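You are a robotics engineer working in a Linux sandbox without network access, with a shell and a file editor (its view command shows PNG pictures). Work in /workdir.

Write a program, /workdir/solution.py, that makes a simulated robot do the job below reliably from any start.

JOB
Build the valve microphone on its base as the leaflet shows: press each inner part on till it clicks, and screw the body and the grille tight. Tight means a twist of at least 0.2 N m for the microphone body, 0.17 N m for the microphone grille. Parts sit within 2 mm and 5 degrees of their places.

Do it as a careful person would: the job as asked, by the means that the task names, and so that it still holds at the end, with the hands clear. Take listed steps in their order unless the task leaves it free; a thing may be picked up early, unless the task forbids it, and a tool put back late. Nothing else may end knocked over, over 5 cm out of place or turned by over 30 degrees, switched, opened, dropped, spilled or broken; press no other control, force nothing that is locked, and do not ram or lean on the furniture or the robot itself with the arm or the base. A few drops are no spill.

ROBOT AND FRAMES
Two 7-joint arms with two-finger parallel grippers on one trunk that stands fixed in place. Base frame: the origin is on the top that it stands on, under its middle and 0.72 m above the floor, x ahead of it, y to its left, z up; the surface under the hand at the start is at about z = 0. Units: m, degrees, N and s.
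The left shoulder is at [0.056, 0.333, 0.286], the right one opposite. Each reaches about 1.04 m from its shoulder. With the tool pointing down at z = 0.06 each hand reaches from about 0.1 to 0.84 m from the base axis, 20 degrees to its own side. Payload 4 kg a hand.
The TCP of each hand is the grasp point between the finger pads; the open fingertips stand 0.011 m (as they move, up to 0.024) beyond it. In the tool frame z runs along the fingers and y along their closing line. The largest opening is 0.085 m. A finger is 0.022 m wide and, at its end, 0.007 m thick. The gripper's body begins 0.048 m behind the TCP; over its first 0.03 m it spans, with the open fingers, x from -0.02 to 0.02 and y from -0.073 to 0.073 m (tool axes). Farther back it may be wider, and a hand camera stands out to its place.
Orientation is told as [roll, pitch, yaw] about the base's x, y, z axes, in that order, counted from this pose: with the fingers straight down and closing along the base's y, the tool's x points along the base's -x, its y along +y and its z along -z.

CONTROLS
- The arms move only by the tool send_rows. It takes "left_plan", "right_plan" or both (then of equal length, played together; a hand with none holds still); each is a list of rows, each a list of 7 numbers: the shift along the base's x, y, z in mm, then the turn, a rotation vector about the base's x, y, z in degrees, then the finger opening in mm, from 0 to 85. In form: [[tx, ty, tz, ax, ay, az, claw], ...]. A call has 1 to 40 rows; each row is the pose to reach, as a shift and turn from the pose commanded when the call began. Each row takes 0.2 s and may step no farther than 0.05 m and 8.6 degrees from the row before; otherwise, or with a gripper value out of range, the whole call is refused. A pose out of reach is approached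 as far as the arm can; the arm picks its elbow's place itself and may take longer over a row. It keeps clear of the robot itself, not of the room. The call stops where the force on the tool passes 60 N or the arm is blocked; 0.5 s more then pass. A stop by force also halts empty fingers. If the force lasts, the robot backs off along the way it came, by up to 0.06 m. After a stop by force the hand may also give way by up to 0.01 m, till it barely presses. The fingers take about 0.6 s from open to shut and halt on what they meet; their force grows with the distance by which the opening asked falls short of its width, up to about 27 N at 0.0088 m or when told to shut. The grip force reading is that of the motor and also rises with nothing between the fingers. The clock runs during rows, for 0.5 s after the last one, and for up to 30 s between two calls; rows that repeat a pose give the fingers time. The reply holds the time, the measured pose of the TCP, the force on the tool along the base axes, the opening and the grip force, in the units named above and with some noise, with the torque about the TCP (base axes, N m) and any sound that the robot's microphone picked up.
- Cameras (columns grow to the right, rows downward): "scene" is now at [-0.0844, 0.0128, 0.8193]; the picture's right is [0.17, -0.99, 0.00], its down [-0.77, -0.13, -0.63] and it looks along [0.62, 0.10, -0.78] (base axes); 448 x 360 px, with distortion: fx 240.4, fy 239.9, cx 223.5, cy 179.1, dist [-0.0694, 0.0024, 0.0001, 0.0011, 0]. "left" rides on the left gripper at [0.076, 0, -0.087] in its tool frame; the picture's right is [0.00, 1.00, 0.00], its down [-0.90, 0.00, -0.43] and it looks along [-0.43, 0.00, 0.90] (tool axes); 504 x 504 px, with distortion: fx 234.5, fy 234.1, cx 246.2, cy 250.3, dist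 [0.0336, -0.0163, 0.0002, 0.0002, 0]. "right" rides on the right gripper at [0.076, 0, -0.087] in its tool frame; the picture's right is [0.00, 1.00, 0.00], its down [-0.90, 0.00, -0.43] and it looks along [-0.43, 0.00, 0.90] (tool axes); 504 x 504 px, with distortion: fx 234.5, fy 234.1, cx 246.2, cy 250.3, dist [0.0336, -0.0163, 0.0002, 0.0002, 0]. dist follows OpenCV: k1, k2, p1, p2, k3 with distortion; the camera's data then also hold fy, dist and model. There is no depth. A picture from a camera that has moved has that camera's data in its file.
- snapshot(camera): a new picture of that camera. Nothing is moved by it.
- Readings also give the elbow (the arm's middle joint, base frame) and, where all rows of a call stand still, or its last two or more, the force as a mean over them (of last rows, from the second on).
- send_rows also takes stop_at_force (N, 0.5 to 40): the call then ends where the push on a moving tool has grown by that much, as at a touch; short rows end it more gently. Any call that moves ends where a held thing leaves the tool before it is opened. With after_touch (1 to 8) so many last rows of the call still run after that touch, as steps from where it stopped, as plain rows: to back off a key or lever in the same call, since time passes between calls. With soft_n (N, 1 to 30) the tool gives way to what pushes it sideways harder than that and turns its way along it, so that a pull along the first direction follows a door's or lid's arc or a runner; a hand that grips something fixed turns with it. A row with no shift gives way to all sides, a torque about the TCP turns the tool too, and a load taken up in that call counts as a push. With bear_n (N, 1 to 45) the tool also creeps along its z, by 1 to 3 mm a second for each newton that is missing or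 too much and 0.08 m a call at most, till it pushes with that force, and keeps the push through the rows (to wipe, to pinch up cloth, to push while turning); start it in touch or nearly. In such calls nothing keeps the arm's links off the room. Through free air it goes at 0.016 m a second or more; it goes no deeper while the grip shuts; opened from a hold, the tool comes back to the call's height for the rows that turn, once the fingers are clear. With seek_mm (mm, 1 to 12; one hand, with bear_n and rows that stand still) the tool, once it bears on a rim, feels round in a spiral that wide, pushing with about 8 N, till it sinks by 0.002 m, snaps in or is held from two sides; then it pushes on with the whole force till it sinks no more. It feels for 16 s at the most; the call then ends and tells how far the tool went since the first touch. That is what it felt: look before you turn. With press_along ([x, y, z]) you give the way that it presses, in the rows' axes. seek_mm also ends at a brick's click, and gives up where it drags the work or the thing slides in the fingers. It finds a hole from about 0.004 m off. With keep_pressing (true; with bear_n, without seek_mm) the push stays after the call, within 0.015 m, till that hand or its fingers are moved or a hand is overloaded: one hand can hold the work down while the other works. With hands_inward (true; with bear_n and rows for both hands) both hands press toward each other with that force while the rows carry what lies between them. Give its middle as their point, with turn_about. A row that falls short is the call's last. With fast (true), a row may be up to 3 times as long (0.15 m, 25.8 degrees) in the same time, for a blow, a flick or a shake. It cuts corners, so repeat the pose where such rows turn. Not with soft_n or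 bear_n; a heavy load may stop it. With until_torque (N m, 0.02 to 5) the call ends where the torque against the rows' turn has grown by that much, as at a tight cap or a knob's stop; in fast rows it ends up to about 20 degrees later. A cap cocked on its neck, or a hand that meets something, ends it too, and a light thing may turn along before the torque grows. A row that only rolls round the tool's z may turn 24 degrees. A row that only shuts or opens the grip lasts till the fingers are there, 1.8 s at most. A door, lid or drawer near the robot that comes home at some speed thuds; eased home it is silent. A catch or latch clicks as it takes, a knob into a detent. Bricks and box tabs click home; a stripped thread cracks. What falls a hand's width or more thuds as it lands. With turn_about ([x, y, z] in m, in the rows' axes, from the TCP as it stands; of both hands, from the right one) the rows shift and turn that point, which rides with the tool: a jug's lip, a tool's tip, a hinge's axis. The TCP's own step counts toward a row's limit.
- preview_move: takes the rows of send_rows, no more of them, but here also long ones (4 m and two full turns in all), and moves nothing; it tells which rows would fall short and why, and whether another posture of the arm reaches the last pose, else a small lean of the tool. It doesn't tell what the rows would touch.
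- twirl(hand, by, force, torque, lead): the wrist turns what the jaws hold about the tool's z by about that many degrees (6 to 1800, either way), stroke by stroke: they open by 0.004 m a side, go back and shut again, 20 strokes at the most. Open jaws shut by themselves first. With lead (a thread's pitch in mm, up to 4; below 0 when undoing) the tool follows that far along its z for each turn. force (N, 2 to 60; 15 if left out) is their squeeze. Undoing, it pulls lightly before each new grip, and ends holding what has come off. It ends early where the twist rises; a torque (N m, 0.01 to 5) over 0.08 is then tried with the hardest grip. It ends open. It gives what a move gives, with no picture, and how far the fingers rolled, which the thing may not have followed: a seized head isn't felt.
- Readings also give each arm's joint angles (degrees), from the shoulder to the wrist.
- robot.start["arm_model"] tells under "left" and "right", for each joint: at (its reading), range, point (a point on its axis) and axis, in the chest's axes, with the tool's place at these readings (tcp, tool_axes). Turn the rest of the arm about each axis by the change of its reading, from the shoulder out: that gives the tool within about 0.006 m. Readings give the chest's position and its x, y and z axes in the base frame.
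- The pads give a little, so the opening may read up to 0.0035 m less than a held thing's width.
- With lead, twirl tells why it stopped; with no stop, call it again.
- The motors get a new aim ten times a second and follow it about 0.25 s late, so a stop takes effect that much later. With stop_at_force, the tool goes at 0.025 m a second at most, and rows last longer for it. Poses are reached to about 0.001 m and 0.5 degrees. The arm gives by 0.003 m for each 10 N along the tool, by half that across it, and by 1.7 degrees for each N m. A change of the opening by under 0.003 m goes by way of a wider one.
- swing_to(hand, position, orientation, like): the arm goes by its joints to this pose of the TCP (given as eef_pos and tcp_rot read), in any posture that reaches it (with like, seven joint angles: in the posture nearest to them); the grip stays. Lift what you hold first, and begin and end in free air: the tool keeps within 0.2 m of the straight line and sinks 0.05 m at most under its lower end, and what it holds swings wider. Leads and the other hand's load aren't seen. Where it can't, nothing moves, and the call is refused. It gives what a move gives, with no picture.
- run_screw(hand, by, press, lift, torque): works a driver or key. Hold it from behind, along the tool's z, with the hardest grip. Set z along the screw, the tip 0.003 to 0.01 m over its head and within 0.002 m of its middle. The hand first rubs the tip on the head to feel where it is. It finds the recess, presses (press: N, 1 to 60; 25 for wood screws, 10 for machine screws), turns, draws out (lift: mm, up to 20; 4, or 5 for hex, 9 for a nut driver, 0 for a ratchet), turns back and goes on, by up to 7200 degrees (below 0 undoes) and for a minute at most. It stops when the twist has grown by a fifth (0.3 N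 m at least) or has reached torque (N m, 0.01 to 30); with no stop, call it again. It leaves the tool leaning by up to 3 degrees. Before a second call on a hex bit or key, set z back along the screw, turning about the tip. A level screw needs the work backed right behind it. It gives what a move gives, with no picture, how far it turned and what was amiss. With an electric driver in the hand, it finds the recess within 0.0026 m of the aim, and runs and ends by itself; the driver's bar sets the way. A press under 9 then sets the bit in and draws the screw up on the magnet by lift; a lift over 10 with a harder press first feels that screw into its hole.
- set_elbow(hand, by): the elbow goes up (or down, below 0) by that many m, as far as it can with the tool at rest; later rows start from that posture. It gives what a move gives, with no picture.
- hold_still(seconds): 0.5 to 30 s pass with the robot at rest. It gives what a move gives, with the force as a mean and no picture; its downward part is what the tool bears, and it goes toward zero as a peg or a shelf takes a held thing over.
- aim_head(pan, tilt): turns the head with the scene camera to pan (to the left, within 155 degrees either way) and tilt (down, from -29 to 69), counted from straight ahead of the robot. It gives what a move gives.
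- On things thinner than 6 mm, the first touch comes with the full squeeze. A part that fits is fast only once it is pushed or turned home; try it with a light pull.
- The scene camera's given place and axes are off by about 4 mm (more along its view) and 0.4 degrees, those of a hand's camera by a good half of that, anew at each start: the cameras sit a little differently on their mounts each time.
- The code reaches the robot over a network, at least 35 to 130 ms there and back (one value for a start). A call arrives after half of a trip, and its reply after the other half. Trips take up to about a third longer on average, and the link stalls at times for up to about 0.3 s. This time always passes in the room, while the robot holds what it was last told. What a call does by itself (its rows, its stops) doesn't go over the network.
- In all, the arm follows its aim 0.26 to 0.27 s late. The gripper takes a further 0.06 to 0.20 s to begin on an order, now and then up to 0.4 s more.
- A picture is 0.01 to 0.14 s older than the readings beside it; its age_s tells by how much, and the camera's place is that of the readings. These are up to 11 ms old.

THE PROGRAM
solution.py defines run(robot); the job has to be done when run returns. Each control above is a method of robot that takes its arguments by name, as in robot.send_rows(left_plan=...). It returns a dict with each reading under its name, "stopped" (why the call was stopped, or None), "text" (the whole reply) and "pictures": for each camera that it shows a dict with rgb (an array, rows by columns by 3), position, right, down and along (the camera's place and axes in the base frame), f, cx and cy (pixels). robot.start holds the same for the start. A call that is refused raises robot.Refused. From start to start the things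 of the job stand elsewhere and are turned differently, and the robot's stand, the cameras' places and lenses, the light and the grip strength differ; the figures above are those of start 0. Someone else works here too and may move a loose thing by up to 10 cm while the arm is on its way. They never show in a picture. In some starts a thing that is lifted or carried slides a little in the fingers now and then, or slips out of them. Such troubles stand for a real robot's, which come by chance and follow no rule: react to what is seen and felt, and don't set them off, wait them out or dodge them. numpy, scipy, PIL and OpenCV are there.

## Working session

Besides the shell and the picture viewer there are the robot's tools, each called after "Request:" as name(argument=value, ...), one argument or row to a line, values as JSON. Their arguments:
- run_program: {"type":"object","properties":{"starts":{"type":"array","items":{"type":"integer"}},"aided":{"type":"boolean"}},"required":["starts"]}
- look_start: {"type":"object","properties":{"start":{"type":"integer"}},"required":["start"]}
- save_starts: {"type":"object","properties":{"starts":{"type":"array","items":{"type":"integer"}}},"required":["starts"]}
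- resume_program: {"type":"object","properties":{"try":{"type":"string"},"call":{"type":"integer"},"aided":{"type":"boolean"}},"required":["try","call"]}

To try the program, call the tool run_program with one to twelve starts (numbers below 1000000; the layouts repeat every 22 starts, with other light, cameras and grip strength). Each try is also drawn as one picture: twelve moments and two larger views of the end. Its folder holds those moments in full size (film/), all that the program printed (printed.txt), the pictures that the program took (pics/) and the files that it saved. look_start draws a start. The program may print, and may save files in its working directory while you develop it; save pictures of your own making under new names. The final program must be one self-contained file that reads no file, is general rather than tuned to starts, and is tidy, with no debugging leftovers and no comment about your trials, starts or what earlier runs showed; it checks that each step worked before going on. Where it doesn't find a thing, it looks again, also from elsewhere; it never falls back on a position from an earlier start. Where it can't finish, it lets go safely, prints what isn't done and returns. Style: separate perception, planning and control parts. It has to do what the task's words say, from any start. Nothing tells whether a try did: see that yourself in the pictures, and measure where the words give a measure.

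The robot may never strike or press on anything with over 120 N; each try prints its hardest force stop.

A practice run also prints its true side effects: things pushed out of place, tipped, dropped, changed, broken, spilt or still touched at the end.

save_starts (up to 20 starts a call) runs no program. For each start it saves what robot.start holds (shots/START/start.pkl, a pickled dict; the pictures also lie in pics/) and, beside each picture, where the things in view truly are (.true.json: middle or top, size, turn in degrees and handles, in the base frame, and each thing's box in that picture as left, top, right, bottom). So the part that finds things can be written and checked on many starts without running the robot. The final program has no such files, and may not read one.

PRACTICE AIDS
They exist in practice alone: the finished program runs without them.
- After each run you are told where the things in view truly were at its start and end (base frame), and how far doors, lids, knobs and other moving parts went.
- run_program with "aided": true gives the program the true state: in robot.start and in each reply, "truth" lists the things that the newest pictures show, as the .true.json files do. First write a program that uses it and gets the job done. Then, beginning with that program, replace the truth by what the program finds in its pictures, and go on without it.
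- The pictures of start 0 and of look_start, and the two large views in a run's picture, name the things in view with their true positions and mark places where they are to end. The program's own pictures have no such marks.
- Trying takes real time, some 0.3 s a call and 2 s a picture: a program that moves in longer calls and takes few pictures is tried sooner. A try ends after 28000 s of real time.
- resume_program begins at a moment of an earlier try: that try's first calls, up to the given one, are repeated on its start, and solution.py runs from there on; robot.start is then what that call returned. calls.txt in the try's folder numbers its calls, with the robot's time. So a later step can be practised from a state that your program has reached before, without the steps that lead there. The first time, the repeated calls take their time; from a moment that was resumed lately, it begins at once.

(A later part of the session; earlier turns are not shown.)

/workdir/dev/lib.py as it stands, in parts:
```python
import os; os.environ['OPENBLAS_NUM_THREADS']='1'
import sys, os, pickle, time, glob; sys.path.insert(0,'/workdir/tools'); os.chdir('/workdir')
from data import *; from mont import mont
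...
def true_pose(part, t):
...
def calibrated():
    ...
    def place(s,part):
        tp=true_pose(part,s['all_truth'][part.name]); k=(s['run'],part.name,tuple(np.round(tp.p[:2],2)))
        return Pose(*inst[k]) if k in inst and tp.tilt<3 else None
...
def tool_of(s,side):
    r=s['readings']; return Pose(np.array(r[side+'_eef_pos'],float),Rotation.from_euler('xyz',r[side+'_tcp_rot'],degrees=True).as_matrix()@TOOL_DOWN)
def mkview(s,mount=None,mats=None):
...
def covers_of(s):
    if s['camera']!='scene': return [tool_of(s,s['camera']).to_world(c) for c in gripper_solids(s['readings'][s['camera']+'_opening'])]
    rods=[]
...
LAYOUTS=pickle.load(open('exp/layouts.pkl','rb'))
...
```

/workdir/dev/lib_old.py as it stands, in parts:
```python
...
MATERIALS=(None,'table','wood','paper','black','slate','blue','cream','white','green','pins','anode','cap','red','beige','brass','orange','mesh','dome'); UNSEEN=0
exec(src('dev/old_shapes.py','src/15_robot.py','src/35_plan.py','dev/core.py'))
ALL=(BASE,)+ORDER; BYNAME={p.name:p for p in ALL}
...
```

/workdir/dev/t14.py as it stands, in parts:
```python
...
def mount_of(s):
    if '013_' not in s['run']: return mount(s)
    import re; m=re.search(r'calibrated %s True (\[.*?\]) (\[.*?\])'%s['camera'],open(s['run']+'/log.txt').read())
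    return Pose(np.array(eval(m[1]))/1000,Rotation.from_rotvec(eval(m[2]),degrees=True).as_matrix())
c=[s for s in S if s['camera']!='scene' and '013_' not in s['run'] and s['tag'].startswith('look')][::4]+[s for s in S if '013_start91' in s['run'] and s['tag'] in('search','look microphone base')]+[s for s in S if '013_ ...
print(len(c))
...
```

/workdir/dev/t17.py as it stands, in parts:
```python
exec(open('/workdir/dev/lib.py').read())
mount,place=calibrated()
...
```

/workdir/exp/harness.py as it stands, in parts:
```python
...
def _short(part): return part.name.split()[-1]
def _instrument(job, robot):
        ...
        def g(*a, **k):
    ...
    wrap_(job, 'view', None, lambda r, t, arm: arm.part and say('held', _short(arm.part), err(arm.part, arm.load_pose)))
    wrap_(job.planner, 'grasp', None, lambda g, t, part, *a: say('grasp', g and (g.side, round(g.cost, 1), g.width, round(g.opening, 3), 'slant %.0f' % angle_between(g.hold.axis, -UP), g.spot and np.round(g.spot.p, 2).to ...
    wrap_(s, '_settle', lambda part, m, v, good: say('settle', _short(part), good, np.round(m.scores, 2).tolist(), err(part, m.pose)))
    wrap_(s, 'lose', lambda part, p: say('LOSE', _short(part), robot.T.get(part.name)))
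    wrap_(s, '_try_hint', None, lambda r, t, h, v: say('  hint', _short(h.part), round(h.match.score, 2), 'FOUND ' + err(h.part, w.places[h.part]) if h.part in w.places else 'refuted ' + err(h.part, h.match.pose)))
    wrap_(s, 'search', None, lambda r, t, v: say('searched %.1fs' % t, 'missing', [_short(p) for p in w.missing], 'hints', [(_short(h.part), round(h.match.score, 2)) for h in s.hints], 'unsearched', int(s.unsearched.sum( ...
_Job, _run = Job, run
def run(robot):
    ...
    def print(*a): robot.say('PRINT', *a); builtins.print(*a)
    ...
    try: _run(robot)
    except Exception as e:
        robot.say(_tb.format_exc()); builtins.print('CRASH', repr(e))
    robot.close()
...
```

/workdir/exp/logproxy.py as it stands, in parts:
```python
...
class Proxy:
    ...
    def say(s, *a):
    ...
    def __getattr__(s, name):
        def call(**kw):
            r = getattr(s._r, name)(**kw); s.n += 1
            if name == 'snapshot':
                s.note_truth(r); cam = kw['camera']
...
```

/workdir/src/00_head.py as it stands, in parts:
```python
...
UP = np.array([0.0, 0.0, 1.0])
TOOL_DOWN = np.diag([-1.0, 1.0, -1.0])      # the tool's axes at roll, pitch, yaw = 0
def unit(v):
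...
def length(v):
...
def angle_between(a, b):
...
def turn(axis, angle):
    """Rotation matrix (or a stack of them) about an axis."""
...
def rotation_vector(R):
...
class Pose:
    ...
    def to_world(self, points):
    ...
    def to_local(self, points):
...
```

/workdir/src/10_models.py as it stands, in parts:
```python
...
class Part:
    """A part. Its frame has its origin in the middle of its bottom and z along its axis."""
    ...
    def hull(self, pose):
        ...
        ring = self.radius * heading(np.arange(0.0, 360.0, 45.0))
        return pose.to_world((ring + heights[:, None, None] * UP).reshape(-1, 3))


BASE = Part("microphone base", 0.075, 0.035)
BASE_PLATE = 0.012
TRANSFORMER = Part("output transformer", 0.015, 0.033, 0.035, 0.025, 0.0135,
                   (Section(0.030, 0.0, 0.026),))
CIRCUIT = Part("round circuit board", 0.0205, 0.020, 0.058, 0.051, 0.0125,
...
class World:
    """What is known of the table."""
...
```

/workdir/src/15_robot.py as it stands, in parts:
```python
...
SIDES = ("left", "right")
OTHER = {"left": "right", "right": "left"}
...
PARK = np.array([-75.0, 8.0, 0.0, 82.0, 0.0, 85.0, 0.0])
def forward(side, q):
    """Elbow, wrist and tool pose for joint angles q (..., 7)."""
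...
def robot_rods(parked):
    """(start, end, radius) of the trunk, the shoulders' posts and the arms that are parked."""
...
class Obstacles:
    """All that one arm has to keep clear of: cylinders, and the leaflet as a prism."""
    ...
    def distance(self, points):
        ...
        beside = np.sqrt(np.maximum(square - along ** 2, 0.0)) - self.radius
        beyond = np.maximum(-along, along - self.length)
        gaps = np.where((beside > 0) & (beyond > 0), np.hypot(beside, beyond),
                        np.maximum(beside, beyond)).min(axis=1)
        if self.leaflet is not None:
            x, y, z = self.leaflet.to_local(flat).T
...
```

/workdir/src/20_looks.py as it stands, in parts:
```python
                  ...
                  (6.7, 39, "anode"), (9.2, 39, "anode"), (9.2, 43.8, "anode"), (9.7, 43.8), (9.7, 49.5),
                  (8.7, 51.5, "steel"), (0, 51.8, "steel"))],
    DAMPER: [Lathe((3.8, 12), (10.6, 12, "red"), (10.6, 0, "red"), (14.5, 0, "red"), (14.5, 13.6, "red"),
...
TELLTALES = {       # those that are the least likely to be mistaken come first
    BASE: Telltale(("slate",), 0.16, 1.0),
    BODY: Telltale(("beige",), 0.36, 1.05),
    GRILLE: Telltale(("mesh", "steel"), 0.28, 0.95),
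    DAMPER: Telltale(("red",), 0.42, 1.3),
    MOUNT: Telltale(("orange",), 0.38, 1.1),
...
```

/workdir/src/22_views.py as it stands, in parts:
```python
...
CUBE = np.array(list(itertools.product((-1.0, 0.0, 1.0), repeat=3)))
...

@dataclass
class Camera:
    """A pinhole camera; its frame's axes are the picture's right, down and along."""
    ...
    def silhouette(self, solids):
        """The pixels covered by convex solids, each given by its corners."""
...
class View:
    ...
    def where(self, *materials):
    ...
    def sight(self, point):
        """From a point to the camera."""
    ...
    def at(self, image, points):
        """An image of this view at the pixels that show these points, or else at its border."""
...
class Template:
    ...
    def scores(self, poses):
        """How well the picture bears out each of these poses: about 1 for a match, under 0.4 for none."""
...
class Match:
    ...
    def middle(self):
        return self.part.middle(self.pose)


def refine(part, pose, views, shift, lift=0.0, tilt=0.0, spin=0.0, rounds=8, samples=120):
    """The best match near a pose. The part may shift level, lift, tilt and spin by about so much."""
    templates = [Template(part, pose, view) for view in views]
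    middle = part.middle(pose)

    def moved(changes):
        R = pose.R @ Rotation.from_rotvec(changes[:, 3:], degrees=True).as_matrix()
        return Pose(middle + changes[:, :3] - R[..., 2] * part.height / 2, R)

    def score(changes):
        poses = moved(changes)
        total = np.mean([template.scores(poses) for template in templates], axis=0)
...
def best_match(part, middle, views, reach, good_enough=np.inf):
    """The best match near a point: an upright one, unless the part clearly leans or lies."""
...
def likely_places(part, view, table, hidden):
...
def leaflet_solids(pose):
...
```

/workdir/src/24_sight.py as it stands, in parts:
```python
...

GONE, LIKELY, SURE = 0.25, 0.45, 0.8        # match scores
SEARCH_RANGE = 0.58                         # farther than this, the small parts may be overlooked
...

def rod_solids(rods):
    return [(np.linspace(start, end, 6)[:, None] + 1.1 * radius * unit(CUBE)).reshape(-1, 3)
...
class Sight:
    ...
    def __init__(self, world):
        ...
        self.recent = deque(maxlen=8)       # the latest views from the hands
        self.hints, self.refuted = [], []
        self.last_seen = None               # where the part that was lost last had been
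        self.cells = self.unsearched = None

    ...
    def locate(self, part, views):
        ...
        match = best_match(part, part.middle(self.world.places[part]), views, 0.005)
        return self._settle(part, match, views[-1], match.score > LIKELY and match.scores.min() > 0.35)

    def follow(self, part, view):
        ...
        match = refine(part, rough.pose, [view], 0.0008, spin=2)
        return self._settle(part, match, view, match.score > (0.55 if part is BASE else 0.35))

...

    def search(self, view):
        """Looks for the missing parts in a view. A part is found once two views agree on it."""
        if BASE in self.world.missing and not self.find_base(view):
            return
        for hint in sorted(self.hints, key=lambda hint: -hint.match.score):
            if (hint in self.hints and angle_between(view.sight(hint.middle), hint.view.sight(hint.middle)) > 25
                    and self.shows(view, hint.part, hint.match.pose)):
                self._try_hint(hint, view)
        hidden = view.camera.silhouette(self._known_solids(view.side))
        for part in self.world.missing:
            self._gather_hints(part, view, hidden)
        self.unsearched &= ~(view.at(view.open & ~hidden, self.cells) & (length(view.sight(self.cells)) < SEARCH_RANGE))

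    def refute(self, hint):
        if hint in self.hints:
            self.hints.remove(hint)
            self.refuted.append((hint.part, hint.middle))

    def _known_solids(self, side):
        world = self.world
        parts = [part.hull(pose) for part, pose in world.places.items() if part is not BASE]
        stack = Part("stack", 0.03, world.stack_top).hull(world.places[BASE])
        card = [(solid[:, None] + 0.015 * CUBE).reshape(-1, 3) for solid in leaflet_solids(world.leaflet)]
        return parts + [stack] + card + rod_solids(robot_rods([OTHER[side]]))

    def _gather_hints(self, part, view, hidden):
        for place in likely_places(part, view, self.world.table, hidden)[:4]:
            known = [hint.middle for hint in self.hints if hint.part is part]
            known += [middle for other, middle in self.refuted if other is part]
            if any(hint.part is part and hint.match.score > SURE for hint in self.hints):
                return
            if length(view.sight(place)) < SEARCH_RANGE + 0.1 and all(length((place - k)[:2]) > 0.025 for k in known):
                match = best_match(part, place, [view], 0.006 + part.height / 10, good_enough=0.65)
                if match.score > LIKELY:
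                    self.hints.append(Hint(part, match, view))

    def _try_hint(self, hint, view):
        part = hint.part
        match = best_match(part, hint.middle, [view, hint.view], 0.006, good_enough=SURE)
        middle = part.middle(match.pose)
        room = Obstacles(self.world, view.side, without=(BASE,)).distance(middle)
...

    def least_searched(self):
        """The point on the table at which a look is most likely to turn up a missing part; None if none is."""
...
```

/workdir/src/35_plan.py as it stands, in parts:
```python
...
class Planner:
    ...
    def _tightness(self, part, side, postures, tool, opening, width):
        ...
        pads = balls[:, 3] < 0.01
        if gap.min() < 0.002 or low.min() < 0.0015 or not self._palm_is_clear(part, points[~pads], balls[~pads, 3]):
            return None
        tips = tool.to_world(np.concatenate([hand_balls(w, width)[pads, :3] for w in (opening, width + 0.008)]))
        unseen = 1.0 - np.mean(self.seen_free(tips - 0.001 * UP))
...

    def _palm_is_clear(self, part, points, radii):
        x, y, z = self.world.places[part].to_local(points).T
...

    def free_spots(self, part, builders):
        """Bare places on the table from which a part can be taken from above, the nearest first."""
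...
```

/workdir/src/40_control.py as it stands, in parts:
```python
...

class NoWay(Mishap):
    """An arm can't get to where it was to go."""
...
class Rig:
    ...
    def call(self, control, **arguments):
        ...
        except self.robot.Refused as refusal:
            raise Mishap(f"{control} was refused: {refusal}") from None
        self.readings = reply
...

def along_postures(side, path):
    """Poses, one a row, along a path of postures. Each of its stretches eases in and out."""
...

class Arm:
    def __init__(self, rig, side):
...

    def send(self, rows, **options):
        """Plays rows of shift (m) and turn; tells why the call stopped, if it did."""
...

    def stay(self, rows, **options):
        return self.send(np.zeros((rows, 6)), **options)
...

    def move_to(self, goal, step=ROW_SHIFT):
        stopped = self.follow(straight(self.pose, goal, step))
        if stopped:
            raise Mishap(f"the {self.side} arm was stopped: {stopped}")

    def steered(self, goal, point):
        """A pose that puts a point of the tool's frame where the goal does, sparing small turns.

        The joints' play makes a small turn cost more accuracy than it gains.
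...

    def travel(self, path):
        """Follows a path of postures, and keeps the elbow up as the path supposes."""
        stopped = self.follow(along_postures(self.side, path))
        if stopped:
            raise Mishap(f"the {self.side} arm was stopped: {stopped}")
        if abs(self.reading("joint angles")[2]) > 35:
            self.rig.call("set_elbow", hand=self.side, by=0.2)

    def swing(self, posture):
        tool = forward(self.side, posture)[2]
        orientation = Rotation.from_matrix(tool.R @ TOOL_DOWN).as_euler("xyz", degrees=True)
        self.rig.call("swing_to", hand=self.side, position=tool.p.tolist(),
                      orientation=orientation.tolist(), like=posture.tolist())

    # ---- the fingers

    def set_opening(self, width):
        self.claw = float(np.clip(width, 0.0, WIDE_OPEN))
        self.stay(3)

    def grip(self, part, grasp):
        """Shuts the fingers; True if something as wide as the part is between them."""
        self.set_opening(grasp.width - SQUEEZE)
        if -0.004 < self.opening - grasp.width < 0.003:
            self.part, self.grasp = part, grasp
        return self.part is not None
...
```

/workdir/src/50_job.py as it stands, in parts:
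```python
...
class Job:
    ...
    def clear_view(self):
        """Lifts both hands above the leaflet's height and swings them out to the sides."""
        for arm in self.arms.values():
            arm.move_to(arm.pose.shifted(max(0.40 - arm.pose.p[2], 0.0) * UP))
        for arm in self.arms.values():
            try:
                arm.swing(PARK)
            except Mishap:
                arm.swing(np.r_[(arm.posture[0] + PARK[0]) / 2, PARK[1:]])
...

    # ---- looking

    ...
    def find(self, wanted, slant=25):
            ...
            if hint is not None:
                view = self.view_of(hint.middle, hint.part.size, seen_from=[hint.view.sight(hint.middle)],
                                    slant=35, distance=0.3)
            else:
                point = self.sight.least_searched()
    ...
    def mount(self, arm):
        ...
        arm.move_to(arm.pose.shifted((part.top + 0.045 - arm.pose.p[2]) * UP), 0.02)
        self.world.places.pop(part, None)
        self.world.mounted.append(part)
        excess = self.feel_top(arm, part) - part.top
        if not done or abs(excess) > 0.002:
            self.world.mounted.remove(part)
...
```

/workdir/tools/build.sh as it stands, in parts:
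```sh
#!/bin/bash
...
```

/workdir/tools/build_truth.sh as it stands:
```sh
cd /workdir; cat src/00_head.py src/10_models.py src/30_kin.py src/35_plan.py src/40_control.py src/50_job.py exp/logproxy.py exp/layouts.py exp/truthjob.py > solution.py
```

```bash
cd /workdir && python3 - <<'EOF'
import sys; sys.path.insert(0,'/workdir/tools')
from sub import *
sub('20_looks.py','(8.7, 51.5, "steel"), (0, 51.8, "steel"))]','(8.7, 51.5, "steel"), (0, 51.8))]')
sub('10_models.py','''        return pose.to_world((ring + heights[:, None, None] * UP).reshape(-1, 3))
''','''        return pose.to_world((ring + heights[:, None, None] * UP).reshape(-1, 3))

    def gap(self, pose, points):
        """How far points are from that cylinder; below zero inside it."""
        x, y, z = pose.to_local(points).T
        return cylinder_gap(np.hypot(x, y) - self.radius, np.maximum(-z, z - self.height))
''')
sub('00_head.py','''@dataclass
class Pose:''','''def cylinder_gap(beside, beyond):
    """The distance to a cylinder of points that are so far outside its wall and beyond its ends."""
    return np.where((beside > 0) & (beyond > 0), np.hypot(beside, beyond), np.maximum(beside, beyond))


@dataclass
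class Pose:''')
sub('15_robot.py','''        beyond = np.maximum(-along, along - self.length)
        gaps = np.where((beside > 0) & (beyond > 0), np.hypot(beside, beyond),
                        np.maximum(beside, beyond)).min(axis=1)
''','''        gaps = cylinder_gap(beside, np.maximum(-along, along - self.length)).min(axis=1)
''')
between('35_plan.py','''        if gap.min() < 0.002 or low.min() < 0.0015 or not self._palm''','''        tips = tool''','''        palm = part.gap(self.world.places[part], points[~pads]) - balls[~pads, 3]
        if gap.min() < 0.002 or low.min() < 0.0015 or palm.min() < -0.002:
            return None
''')
between('35_plan.py','    def _palm_is_clear','    def free_spots','')
sub('22_views.py','''        return self.part.middle(self.pose)

''','''        return self.part.middle(self.pose)

    def overlaps(self, other):
        """Whether the two parts could not both be where they are seen."""
        return min(self.part.gap(self.pose, other.middle), other.part.gap(other.pose, self.middle)) < 0.003

    def stands_free(self, view):
        """Whether a view shows mostly the mat, a board or the base's plate around it."""
        hull = self.part.hull(self.pose)
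        wide = view.camera.silhouette([hull + 0.5 * self.part.radius * unit(hull - self.middle)])
        around = wide & ~view.camera.silhouette([hull]) & view.open
        return view.where("mat", "wood", "slate")[around].sum() > 0.55 * around.sum()

''')
between('24_sight.py','GONE, LIKELY, SURE','def rod_solids','''GONE, LIKELY, FOUND, SURE = 0.27, 0.52, 0.62, 0.85      # match scores
SEARCH_RANGE = 0.58         # farther than this, the small parts may be overlooked


@dataclass(eq=False)
class Hint:
    """A place where one view seems to show a missing part."""
    match: Match
    view: View


''')
sub('24_sight.py','''        self.hints, self.refuted = [], []
''','''        self.hints, self.refuted = [], []
        self.doubtful = {}                  # the parts that were found with a poor match -> that match
''')
sub('24_sight.py','''        self.world.places.pop(part, None)
        self.last_seen = place
''','''        self.world.places.pop(part, None)
        self.doubtful.pop(part, None)
        self.last_seen = place
''')
sub('24_sight.py','''        return self._settle(part, match, views[-1], match.score > LIKELY and match.scores.min() > 0.35)''',
'''        self.doubtful.pop(part, None)
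        return self._settle(part, match, views[-1], match.score > 0.58 and match.scores.min() > 0.4)''')
sub('24_sight.py','(0.55 if part is BASE else 0.35)','(0.55 if part is BASE else 0.38)')
between('24_sight.py','    def search(self, view):','    def least_searched','''    def search(self, view):
        """Looks for the missing parts in a view. A part is found once two views agree on it."""
        if BASE in self.world.missing and not self.find_base(view):
            return
        for hint in sorted(self.hints, key=lambda hint: -hint.match.score):
            match = hint.match
            if (hint in self.hints and angle_between(view.sight(match.middle), hint.view.sight(match.middle)) > 25
                    and self.shows(view, match.part, match.pose)):
                self._try_hint(hint, view)
        hidden = view.camera.silhouette(self._known_solids(view.side))
        for part in TELLTALES:
            if part in self.world.missing:
                self._gather_hints(part, view, hidden)
        self.unsearched &= ~(view.at(view.open & ~hidden, self.cells) & (length(view.sight(self.cells)) < SEARCH_RANGE))

    def refute(self, hint):
        if hint in self.hints:
            self.hints.remove(hint)
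            self.refuted.append(hint.match)

    def _known_solids(self, side):
        world = self.world
        parts = [part.hull(pose) for part, pose in world.places.items() if part not in (BASE, *self.doubtful)]
        stack = Part("stack", 0.03, world.stack_top).hull(world.places[BASE])
        card = [(solid[:, None] + 0.015 * CUBE).reshape(-1, 3) for solid in leaflet_solids(world.leaflet)]
        return parts + [stack] + card + rod_solids(robot_rods([OTHER[side]]))

    def _gather_hints(self, part, view, hidden):
        sure = [hint.match for hint in self.hints if hint.match.score > SURE]
        if any(match.part is part for match in sure):
            return
        tried = [match.middle for match in [hint.match for hint in self.hints] + self.refuted if match.part is part]
        hidden = hidden | view.camera.silhouette([match.part.hull(match.pose) for match in sure])
        for place in likely_places(part, view, self.world.table, hidden)[:4]:
            if length(view.sight(place)) < SEARCH_RANGE + 0.1 and all(length((place - p)[:2]) > 0.02 for p in tried):
                match = best_match(part, place, [view], 0.006 + part.height / 10, good_enough=0.75)
                if match.score > SURE or match.score > LIKELY and match.stands_free(view):
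                    self.hints.append(Hint(match, view))
                if match.score > SURE:
                    return

    def _try_hint(self, hint, view):
        part = hint.match.part
        match = best_match(part, hint.match.middle, [view, hint.view], 0.006, good_enough=SURE)
        rivals = [other for other in self.doubtful.values() if other.overlaps(match)]
        room = Obstacles(self.world, view.side, without=(BASE, *self.doubtful)).distance(match.middle)
        if match.score < max([FOUND] + [r.score for r in rivals]) or match.scores.min() < 0.48 or room < 0.003:
            return self.refute(hint)
        for rival in rivals:
            self.lose(rival.part, None)
        self.world.places[part] = match.pose
        if match.score < SURE:
            self.doubtful[part] = match
        self.hints = [other for other in self.hints if other.match.part is not part
                      and not (other.match.overlaps(match) and other.match.score < match.score)]

''')
sub('50_job.py','''                view = self.view_of(hint.middle, hint.part.size, seen_from=[hint.view.sight(hint.middle)],
                                    slant=35, distance=0.3)
''','''                point = hint.match.middle
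                view = self.view_of(point, hint.match.part.size, seen_from=[hint.view.sight(point)],
                                    slant=35, distance=0.28)
''')
EOF
grep -n "hint\." src/50_job.py exp/harness.py
```

```text
src/50_job.py:105:            hint = max(self.sight.hints, key=lambda hint: hint.match.score, default=None)
src/50_job.py:107:                point = hint.match.middle
src/50_job.py:108:                view = self.view_of(point, hint.match.part.size, seen_from=[hint.view.sight(point)],
```

```bash
cd /workdir && python3 - <<'EOF'
import sys; sys.path.insert(0,'/workdir/tools')
from sub import *
between('24_sight.py','''        for place in likely_places(part, view, self.world.table, hidden)[:4]:''','    def _try_hint','''        for place in likely_places(part, view, self.world.table, hidden)[:4]:
            if length(view.sight(place)) > SEARCH_RANGE + 0.1:
                continue
            new = all(length((place - middle)[:2]) > 0.02 for middle in tried)
            match = best_match(part, place, [view], 0.006 + part.height / 10, good_enough=0.75 if new else -np.inf)
            if match.score > SURE or new and match.score > LIKELY and match.stands_free(view):
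                self.hints.append(Hint(match, view))
            if match.score > SURE:
                return

''')
sub('24_sight.py','''        self.world.places.pop(part, None)
        self.doubtful.pop(part, None)
        self.last_seen = place
        self.search_anew()
''','''        self.world.places.pop(part, None)
        if part in self.doubtful:
            self.refuted.append(self.doubtful.pop(part))
        self.last_seen = place
        self.unsearched[:] = True
''')
sub('24_sight.py','''        self.doubtful.pop(part, None)
        return self._settle(part, match, views[-1], match.score > 0.58 and match.scores.min() > 0.4)''',
'''        return self._settle(part, match, views[-1], match.score > FOUND and match.scores.min() > 0.4)''')
sub('24_sight.py','''            self.world.places[part] = match.pose
        else:
''','''            self.world.places[part] = match.pose
            self.doubtful.pop(part, None)
        else:
''')
# ---- travel
between('40_control.py','    def send(self','    def stay','''    def command(self, control, **arguments):
        """Calls one of the robot's controls; tells why it stopped, if it did."""
        stopped = self.rig.call(control, **arguments)["stopped"]
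        if self.part is not None and self.opening < self.grasp.width - 0.006:
            part, self.part = self.part, None
            raise Dropped(part, self.pose.p * [1.0, 1.0, 0.0])
        return stopped

    def send(self, rows, **options):
        """Plays rows of shift (m) and turn."""
        plan = [[*map(float, row[:3] * 1000), *map(float, row[3:]), float(self.claw * 1000)] for row in rows]
        return self.command("send_rows", **{f"{self.side}_plan": plan}, **options)

''')
between('40_control.py','    def move_to','    def steered','''    def move_to(self, goal, step=ROW_SHIFT):
        self._require(self.follow(straight(self.pose, goal, step)))

    def _require(self, stopped):
        if stopped:
            raise Mishap(f"the {self.side} arm was stopped: {stopped}")

''')
between('40_control.py','    def travel','    # ---- the fingers','''    def travel(self, path):
        """Follows a path of postures.

        Rows are quick, but let the elbow drift when the arm turns about its shoulder: then it swings instead.
        """
        for start, end in zip(path, path[1:]):
            for posture in np.linspace(start, end, 2 + int(abs(end[0] - start[0]) / 65))[1:]:
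                joints = self.reading("joint angles")
                if abs(posture[0] - joints[0]) + abs(joints[2]) < 40 or not self.swing(posture):
                    self._require(self.follow(along_postures(self.side, self.posture, posture)))
        if self.part is None and abs(self.opening - self.claw) > 0.004:
            self.stay(3)

    def swing(self, posture):
        """Goes to a posture by the joints; False if the robot refuses to."""
        tool = forward(self.side, posture)[2]
        orientation = Rotation.from_matrix(tool.R @ TOOL_DOWN).as_euler("xyz", degrees=True)
        try:
            self._require(self.command("swing_to", hand=self.side, position=tool.p.tolist(),
                                       orientation=orientation.tolist(), like=posture.tolist()))
        except Refused:
            return False
        return True

''')
between('40_control.py','def along_postures','class Arm','''def along_postures(side, start, end):
    """Poses, one a row, that ease the arm from one posture into another."""
    fine = np.linspace(0.0, 1.0, 100)
    tools = forward(side, np.linspace(start, end, len(fine)))[2]
    spins = length(rotation_vector(tools.R[1:] @ np.swapaxes(tools.R[:-1], 1, 2)))
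    steps = np.maximum(length(np.diff(tools.p, axis=0)) / ROW_SHIFT, spins / ROW_TURN)
    done = np.r_[0.0, np.cumsum(steps + 1e-9)]
    pace = np.r_[0.3, 0.7, np.ones(max(int(np.ceil(done[-1])) - 2, 0)), 0.7, 0.3]
    shares = np.interp(np.cumsum(pace) / pace.sum() * done[-1], done, fine)
    return forward(side, start + shares[:, None] * (end - start))[2]


''')
sub('40_control.py','''class NoWay(Mishap):''','''class Refused(Mishap):
    """The robot has refused a call."""


class NoWay(Mishap):''')
sub('40_control.py','raise Mishap(f"{control} was refused','raise Refused(f"{control} was refused')
between('50_job.py','''        for arm in self.arms.values():
            try:
                arm.swing(PARK)''','    # ---- looking','''        for arm in self.arms.values():
            halfway = np.r_[(arm.posture[0] + PARK[0]) / 2, PARK[1:]]
            if not (arm.swing(PARK) or arm.swing(halfway) and arm.swing(PARK)):
                raise NoWay(f"the {arm.side} arm can't swing aside")

''')
EOF
grep -n "Slip\|slip" runs/*/log.txt | head
```

```text
(no output)
```

```bash
cd /workdir && cat > dev/t18.py <<'EOF'
exec(open('/workdir/dev/lib.py').read())
import resource, re
def replay(run,maxn=16):
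    S=shots(run); sc=[s for s in S if s['tag']=='scene']; T={**LAYOUTS[S[0]['start']%22],**S[1]['all_truth']}
    w=World(); sg=Sight(w); assert sg.read_room([sg.head_view(pic(sc[0]))])
    log=open(run+'/log.txt').read()
    for side in SIDES:
        m=re.search(r'calibrated %s True (\[.*?\]) (\[.*?\])'%side,log); sg.mounts[side]=Pose(np.array(eval(m[1]))/1000,Rotation.from_rotvec(eval(m[2]),degrees=True).as_matrix())
    w.places[BASE]=true_pose(BASE,T[BASE.name]); n=0
    def err(part,pose): return '%s %.0fmm t%.0f'%(part.name.split()[-1],length(part.middle(pose)-T[part.name]['centre'])*1000,pose.tilt)
    for s in S:
        if s['tag'] not in('search','look microphone base'): continue
        side=s['camera']; v=sg.hand_view(pic(s),side,np.array(s['readings'][side+'_eef_pos']),s['readings'][side+'_opening'])
        t0=time.process_time(); before=set(w.places); sg.search(v)
        print(os.path.basename(s['file']),'%.1fs'%(time.process_time()-t0),'FOUND',[err(p,w.places[p])+('?' if p in sg.doubtful else '') for p in w.places if p not in before],'hints',[(err(h.match.part,h.match.pose),round(h.match.score,2)) for h in sg.hints],'refuted',len(sg.refuted))
        n+=1
        if not w.missing or n>=maxn: break
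    print('rss MB',resource.getrusage(resource.RUSAGE_SELF).ru_maxrss/1024)
for run in sys.argv[1:]: replay(run)
EOF
python3 dev/t18.py runs/013_start91 > /tmp/a.txt 2>&1 & python3 dev/t18.py runs/013_start89 > /tmp/b.txt 2>&1; wait; cat /tmp/a.txt /tmp/b.txt; free -m
```

```text
Traceback (most recent call last):
  File "/workdir/dev/t18.py", line 19, in <module>
    for run in sys.argv[1:]: replay(run)
                             ~~~~~~^^^^^
  File "/workdir/dev/t18.py", line 5, in replay
    w=World(); sg=Sight(w); assert sg.read_room([sg.head_view(pic(sc[0]))])
                                   ~~~~~~~~~~~~^^^^^^^^^^^^^^^^^^^^^^^^^^^^
AssertionError
014_right.png 2.7s FOUND [] hints [('body 1mm t0', 1.11), ('transformer 1mm t0', 0.99), ('capsule 0mm t0', 0.91), ('valve 2mm t0', 1.0)] refuted 0
016_right.png 2.2s FOUND [] hints [('body 1mm t0', 1.11), ('transformer 1mm t0', 0.99), ('capsule 0mm t0', 0.91), ('valve 2mm t0', 1.0), ('damper 1mm t0', 0.53), ('board 0mm t0', 0.92)] refuted 0
020_right.png 2.2s FOUND [] hints [('body 1mm t0', 1.11), ('transformer 1mm t0', 0.99), ('capsule 0mm t0', 0.91), ('valve 2mm t0', 1.0), ('damper 1mm t0', 0.53), ('board 0mm t0', 0.92)] refuted 0
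027_left.png 2.6s FOUND ['transformer 1mm t0', 'board 0mm t0'] hints [('body 1mm t0', 1.11), ('capsule 0mm t0', 0.91), ('valve 2mm t0', 1.0), ('damper 1mm t0', 0.53), ('grille 17mm t90', 0.56), ('mount 3mm t0', 0.64)] refuted 0
031_left.png 1.0s FOUND ['capsule 0mm t0'] hints [('body 1mm t0', 1.11), ('valve 2mm t0', 1.0), ('damper 1mm t0', 0.53), ('grille 17mm t90', 0.56), ('mount 3mm t0', 0.64)] refuted 0
035_left.png 2.1s FOUND [] hints [('body 1mm t0', 1.11), ('valve 2mm t0', 1.0), ('damper 1mm t0', 0.53), ('grille 17mm t90', 0.56), ('mount 3mm t0', 0.64), ('grille 16mm t90', 0.65)] refuted 0
038_left.png 2.4s FOUND ['body 1mm t0', 'mount 1mm t0?'] hints [('valve 2mm t0', 1.0), ('damper 1mm t0', 0.53), ('grille 17mm t90', 0.56), ('grille 16mm t90', 0.65)] refuted 0
042_left.png 3.1s FOUND ['damper 1mm t0?'] hints [('valve 2mm t0', 1.0), ('grille 17mm t90', 0.56), ('grille 16mm t90', 0.65)] refuted 0
044_left.png 0.0s FOUND [] hints [('valve 2mm t0', 1.0), ('grille 17mm t90', 0.56), ('grille 16mm t90', 0.65)] refuted 0
047_left.png 1.4s FOUND [] hints [('valve 2mm t0', 1.0), ('grille 17mm t90', 0.56), ('grille 16mm t90', 0.65)] refuted 0
049_left.png 2.1s FOUND [] hints [('valve 2mm t0', 1.0), ('grille 17mm t90', 0.56), ('grille 16mm t90', 0.65)] refuted 0
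052_left.png 0.1s FOUND [] hints [('valve 2mm t0', 1.0), ('grille 17mm t90', 0.56), ('grille 16mm t90', 0.65), ('grille 0mm t0', 1.14)] refuted 0
054_left.png 0.0s FOUND [] hints [('valve 2mm t0', 1.0), ('grille 17mm t90', 0.56), ('grille 16mm t90', 0.65), ('grille 0mm t0', 1.14)] refuted 0
057_left.png 0.0s FOUND [] hints [('valve 2mm t0', 1.0), ('grille 17mm t90', 0.56), ('grille 16mm t90', 0.65), ('grille 0mm t0', 1.14)] refuted 0
061_left.png 0.0s FOUND [] hints [('valve 2mm t0', 1.0), ('grille 17mm t90', 0.56), ('grille 16mm t90', 0.65), ('grille 0mm t0', 1.14)] refuted 0
063_left.png 0.2s FOUND ['valve 1mm t0'] hints [('grille 17mm t90', 0.56), ('grille 16mm t90', 0.65), ('grille 0mm t0', 1.14)] refuted 0
rss MB 254.49609375
               total        used        free      shared  buff/cache   available
Mem:            3987         379        3514          13         314        3607
Swap:              0           0           0
```

```bash
cd /workdir && sed -i "s/\[sg.head_view(pic(sc\[0\]))\]/[sg.head_view(pic(s)) for s in sc]/" dev/t18.py && python3 dev/t18.py runs/013_start91 | cut -c1-330
python3 - <<'EOF'
import sys; sys.path.insert(0,'/workdir/tools')
from sub import *
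H='/workdir/exp/harness.py'
sub(H,"""say('  hint', _short(h.part), round(h.match.score, 2), 'FOUND ' + err(h.part, w.places[h.part]) if h.part in w.places else 'refuted ' + err(h.part, h.match.pose)))""",
"""say('  hint', _short(h.match.part), round(h.match.score, 2), 'FOUND ' + err(h.match.part, w.places[h.match.part]) + ('?' if h.match.part in s.doubtful else '') if h.match.part in w.places else 'refuted ' + err(h.match.part, h.match.pose)))""")
sub(H,"[(_short(h.part), round","[(_short(h.match.part), round")
sub(H,"g.side, round(g.cost, 1), g.width, round(g.opening, 3),","g.side, round(float(g.cost), 1), float(g.width), round(float(g.opening), 3),")
sub(H,"    except Exception as e:\n","    except BaseException as e:\n")
sub('/workdir/exp/logproxy.py',"""            r = getattr(s._r, name)(**kw); s.n += 1
""","""            if s.last['time_s'] > getattr(s, 'cap', 2000): raise SystemExit('dev time cap')
            try: r = getattr(s._r, name)(**kw); s.n += 1
            except s.Refused as e: s.say('REFUSED', name, str(e)[:200]); raise
""")
EOF
tools/build.sh dev
```

```text
016_right.png 3.0s FOUND [] hints [('damper 2mm t0', 1.04), ('valve 1mm t0', 1.07)] refuted 0
018_right.png 1.3s FOUND [] hints [('damper 2mm t0', 1.04), ('valve 1mm t0', 1.07), ('grille 0mm t0', 1.03)] refuted 0
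021_right.png 1.5s FOUND ['valve 1mm t0'] hints [('damper 2mm t0', 1.04), ('grille 0mm t0', 1.03)] refuted 0
028_left.png 1.8s FOUND ['damper 1mm t0'] hints [('grille 0mm t0', 1.03)] refuted 0
032_left.png 0.4s FOUND ['grille 0mm t0'] hints [] refuted 0
036_left.png 2.7s FOUND [] hints [] refuted 0
040_left.png 0.1s FOUND [] hints [] refuted 0
043_left.png 2.3s FOUND [] hints [('transformer 1mm t90', 0.87), ('board 1mm t0', 0.69)] refuted 0
046_left.png 4.8s FOUND ['board 1mm t0?'] hints [('transformer 1mm t90', 0.87)] refuted 0
049_left.png 2.8s FOUND [] hints [('transformer 1mm t90', 0.87)] refuted 0
053_left.png 3.0s FOUND ['transformer 1mm t87?'] hints [] refuted 0
057_left.png 1.7s FOUND [] hints [('body 1mm t0', 0.97), ('capsule 1mm t0', 0.68)] refuted 0
060_left.png 0.4s FOUND ['body 1mm t0'] hints [('capsule 1mm t0', 0.68), ('mount 1mm t0', 1.07)] refuted 0
062_left.png 0.6s FOUND ['mount 1mm t0'] hints [('capsule 1mm t0', 0.68)] refuted 0
068_right.png 2.7s FOUND ['capsule 1mm t0?'] hints [] refuted 0
rss MB 235.23828125
2089 solution.py
```

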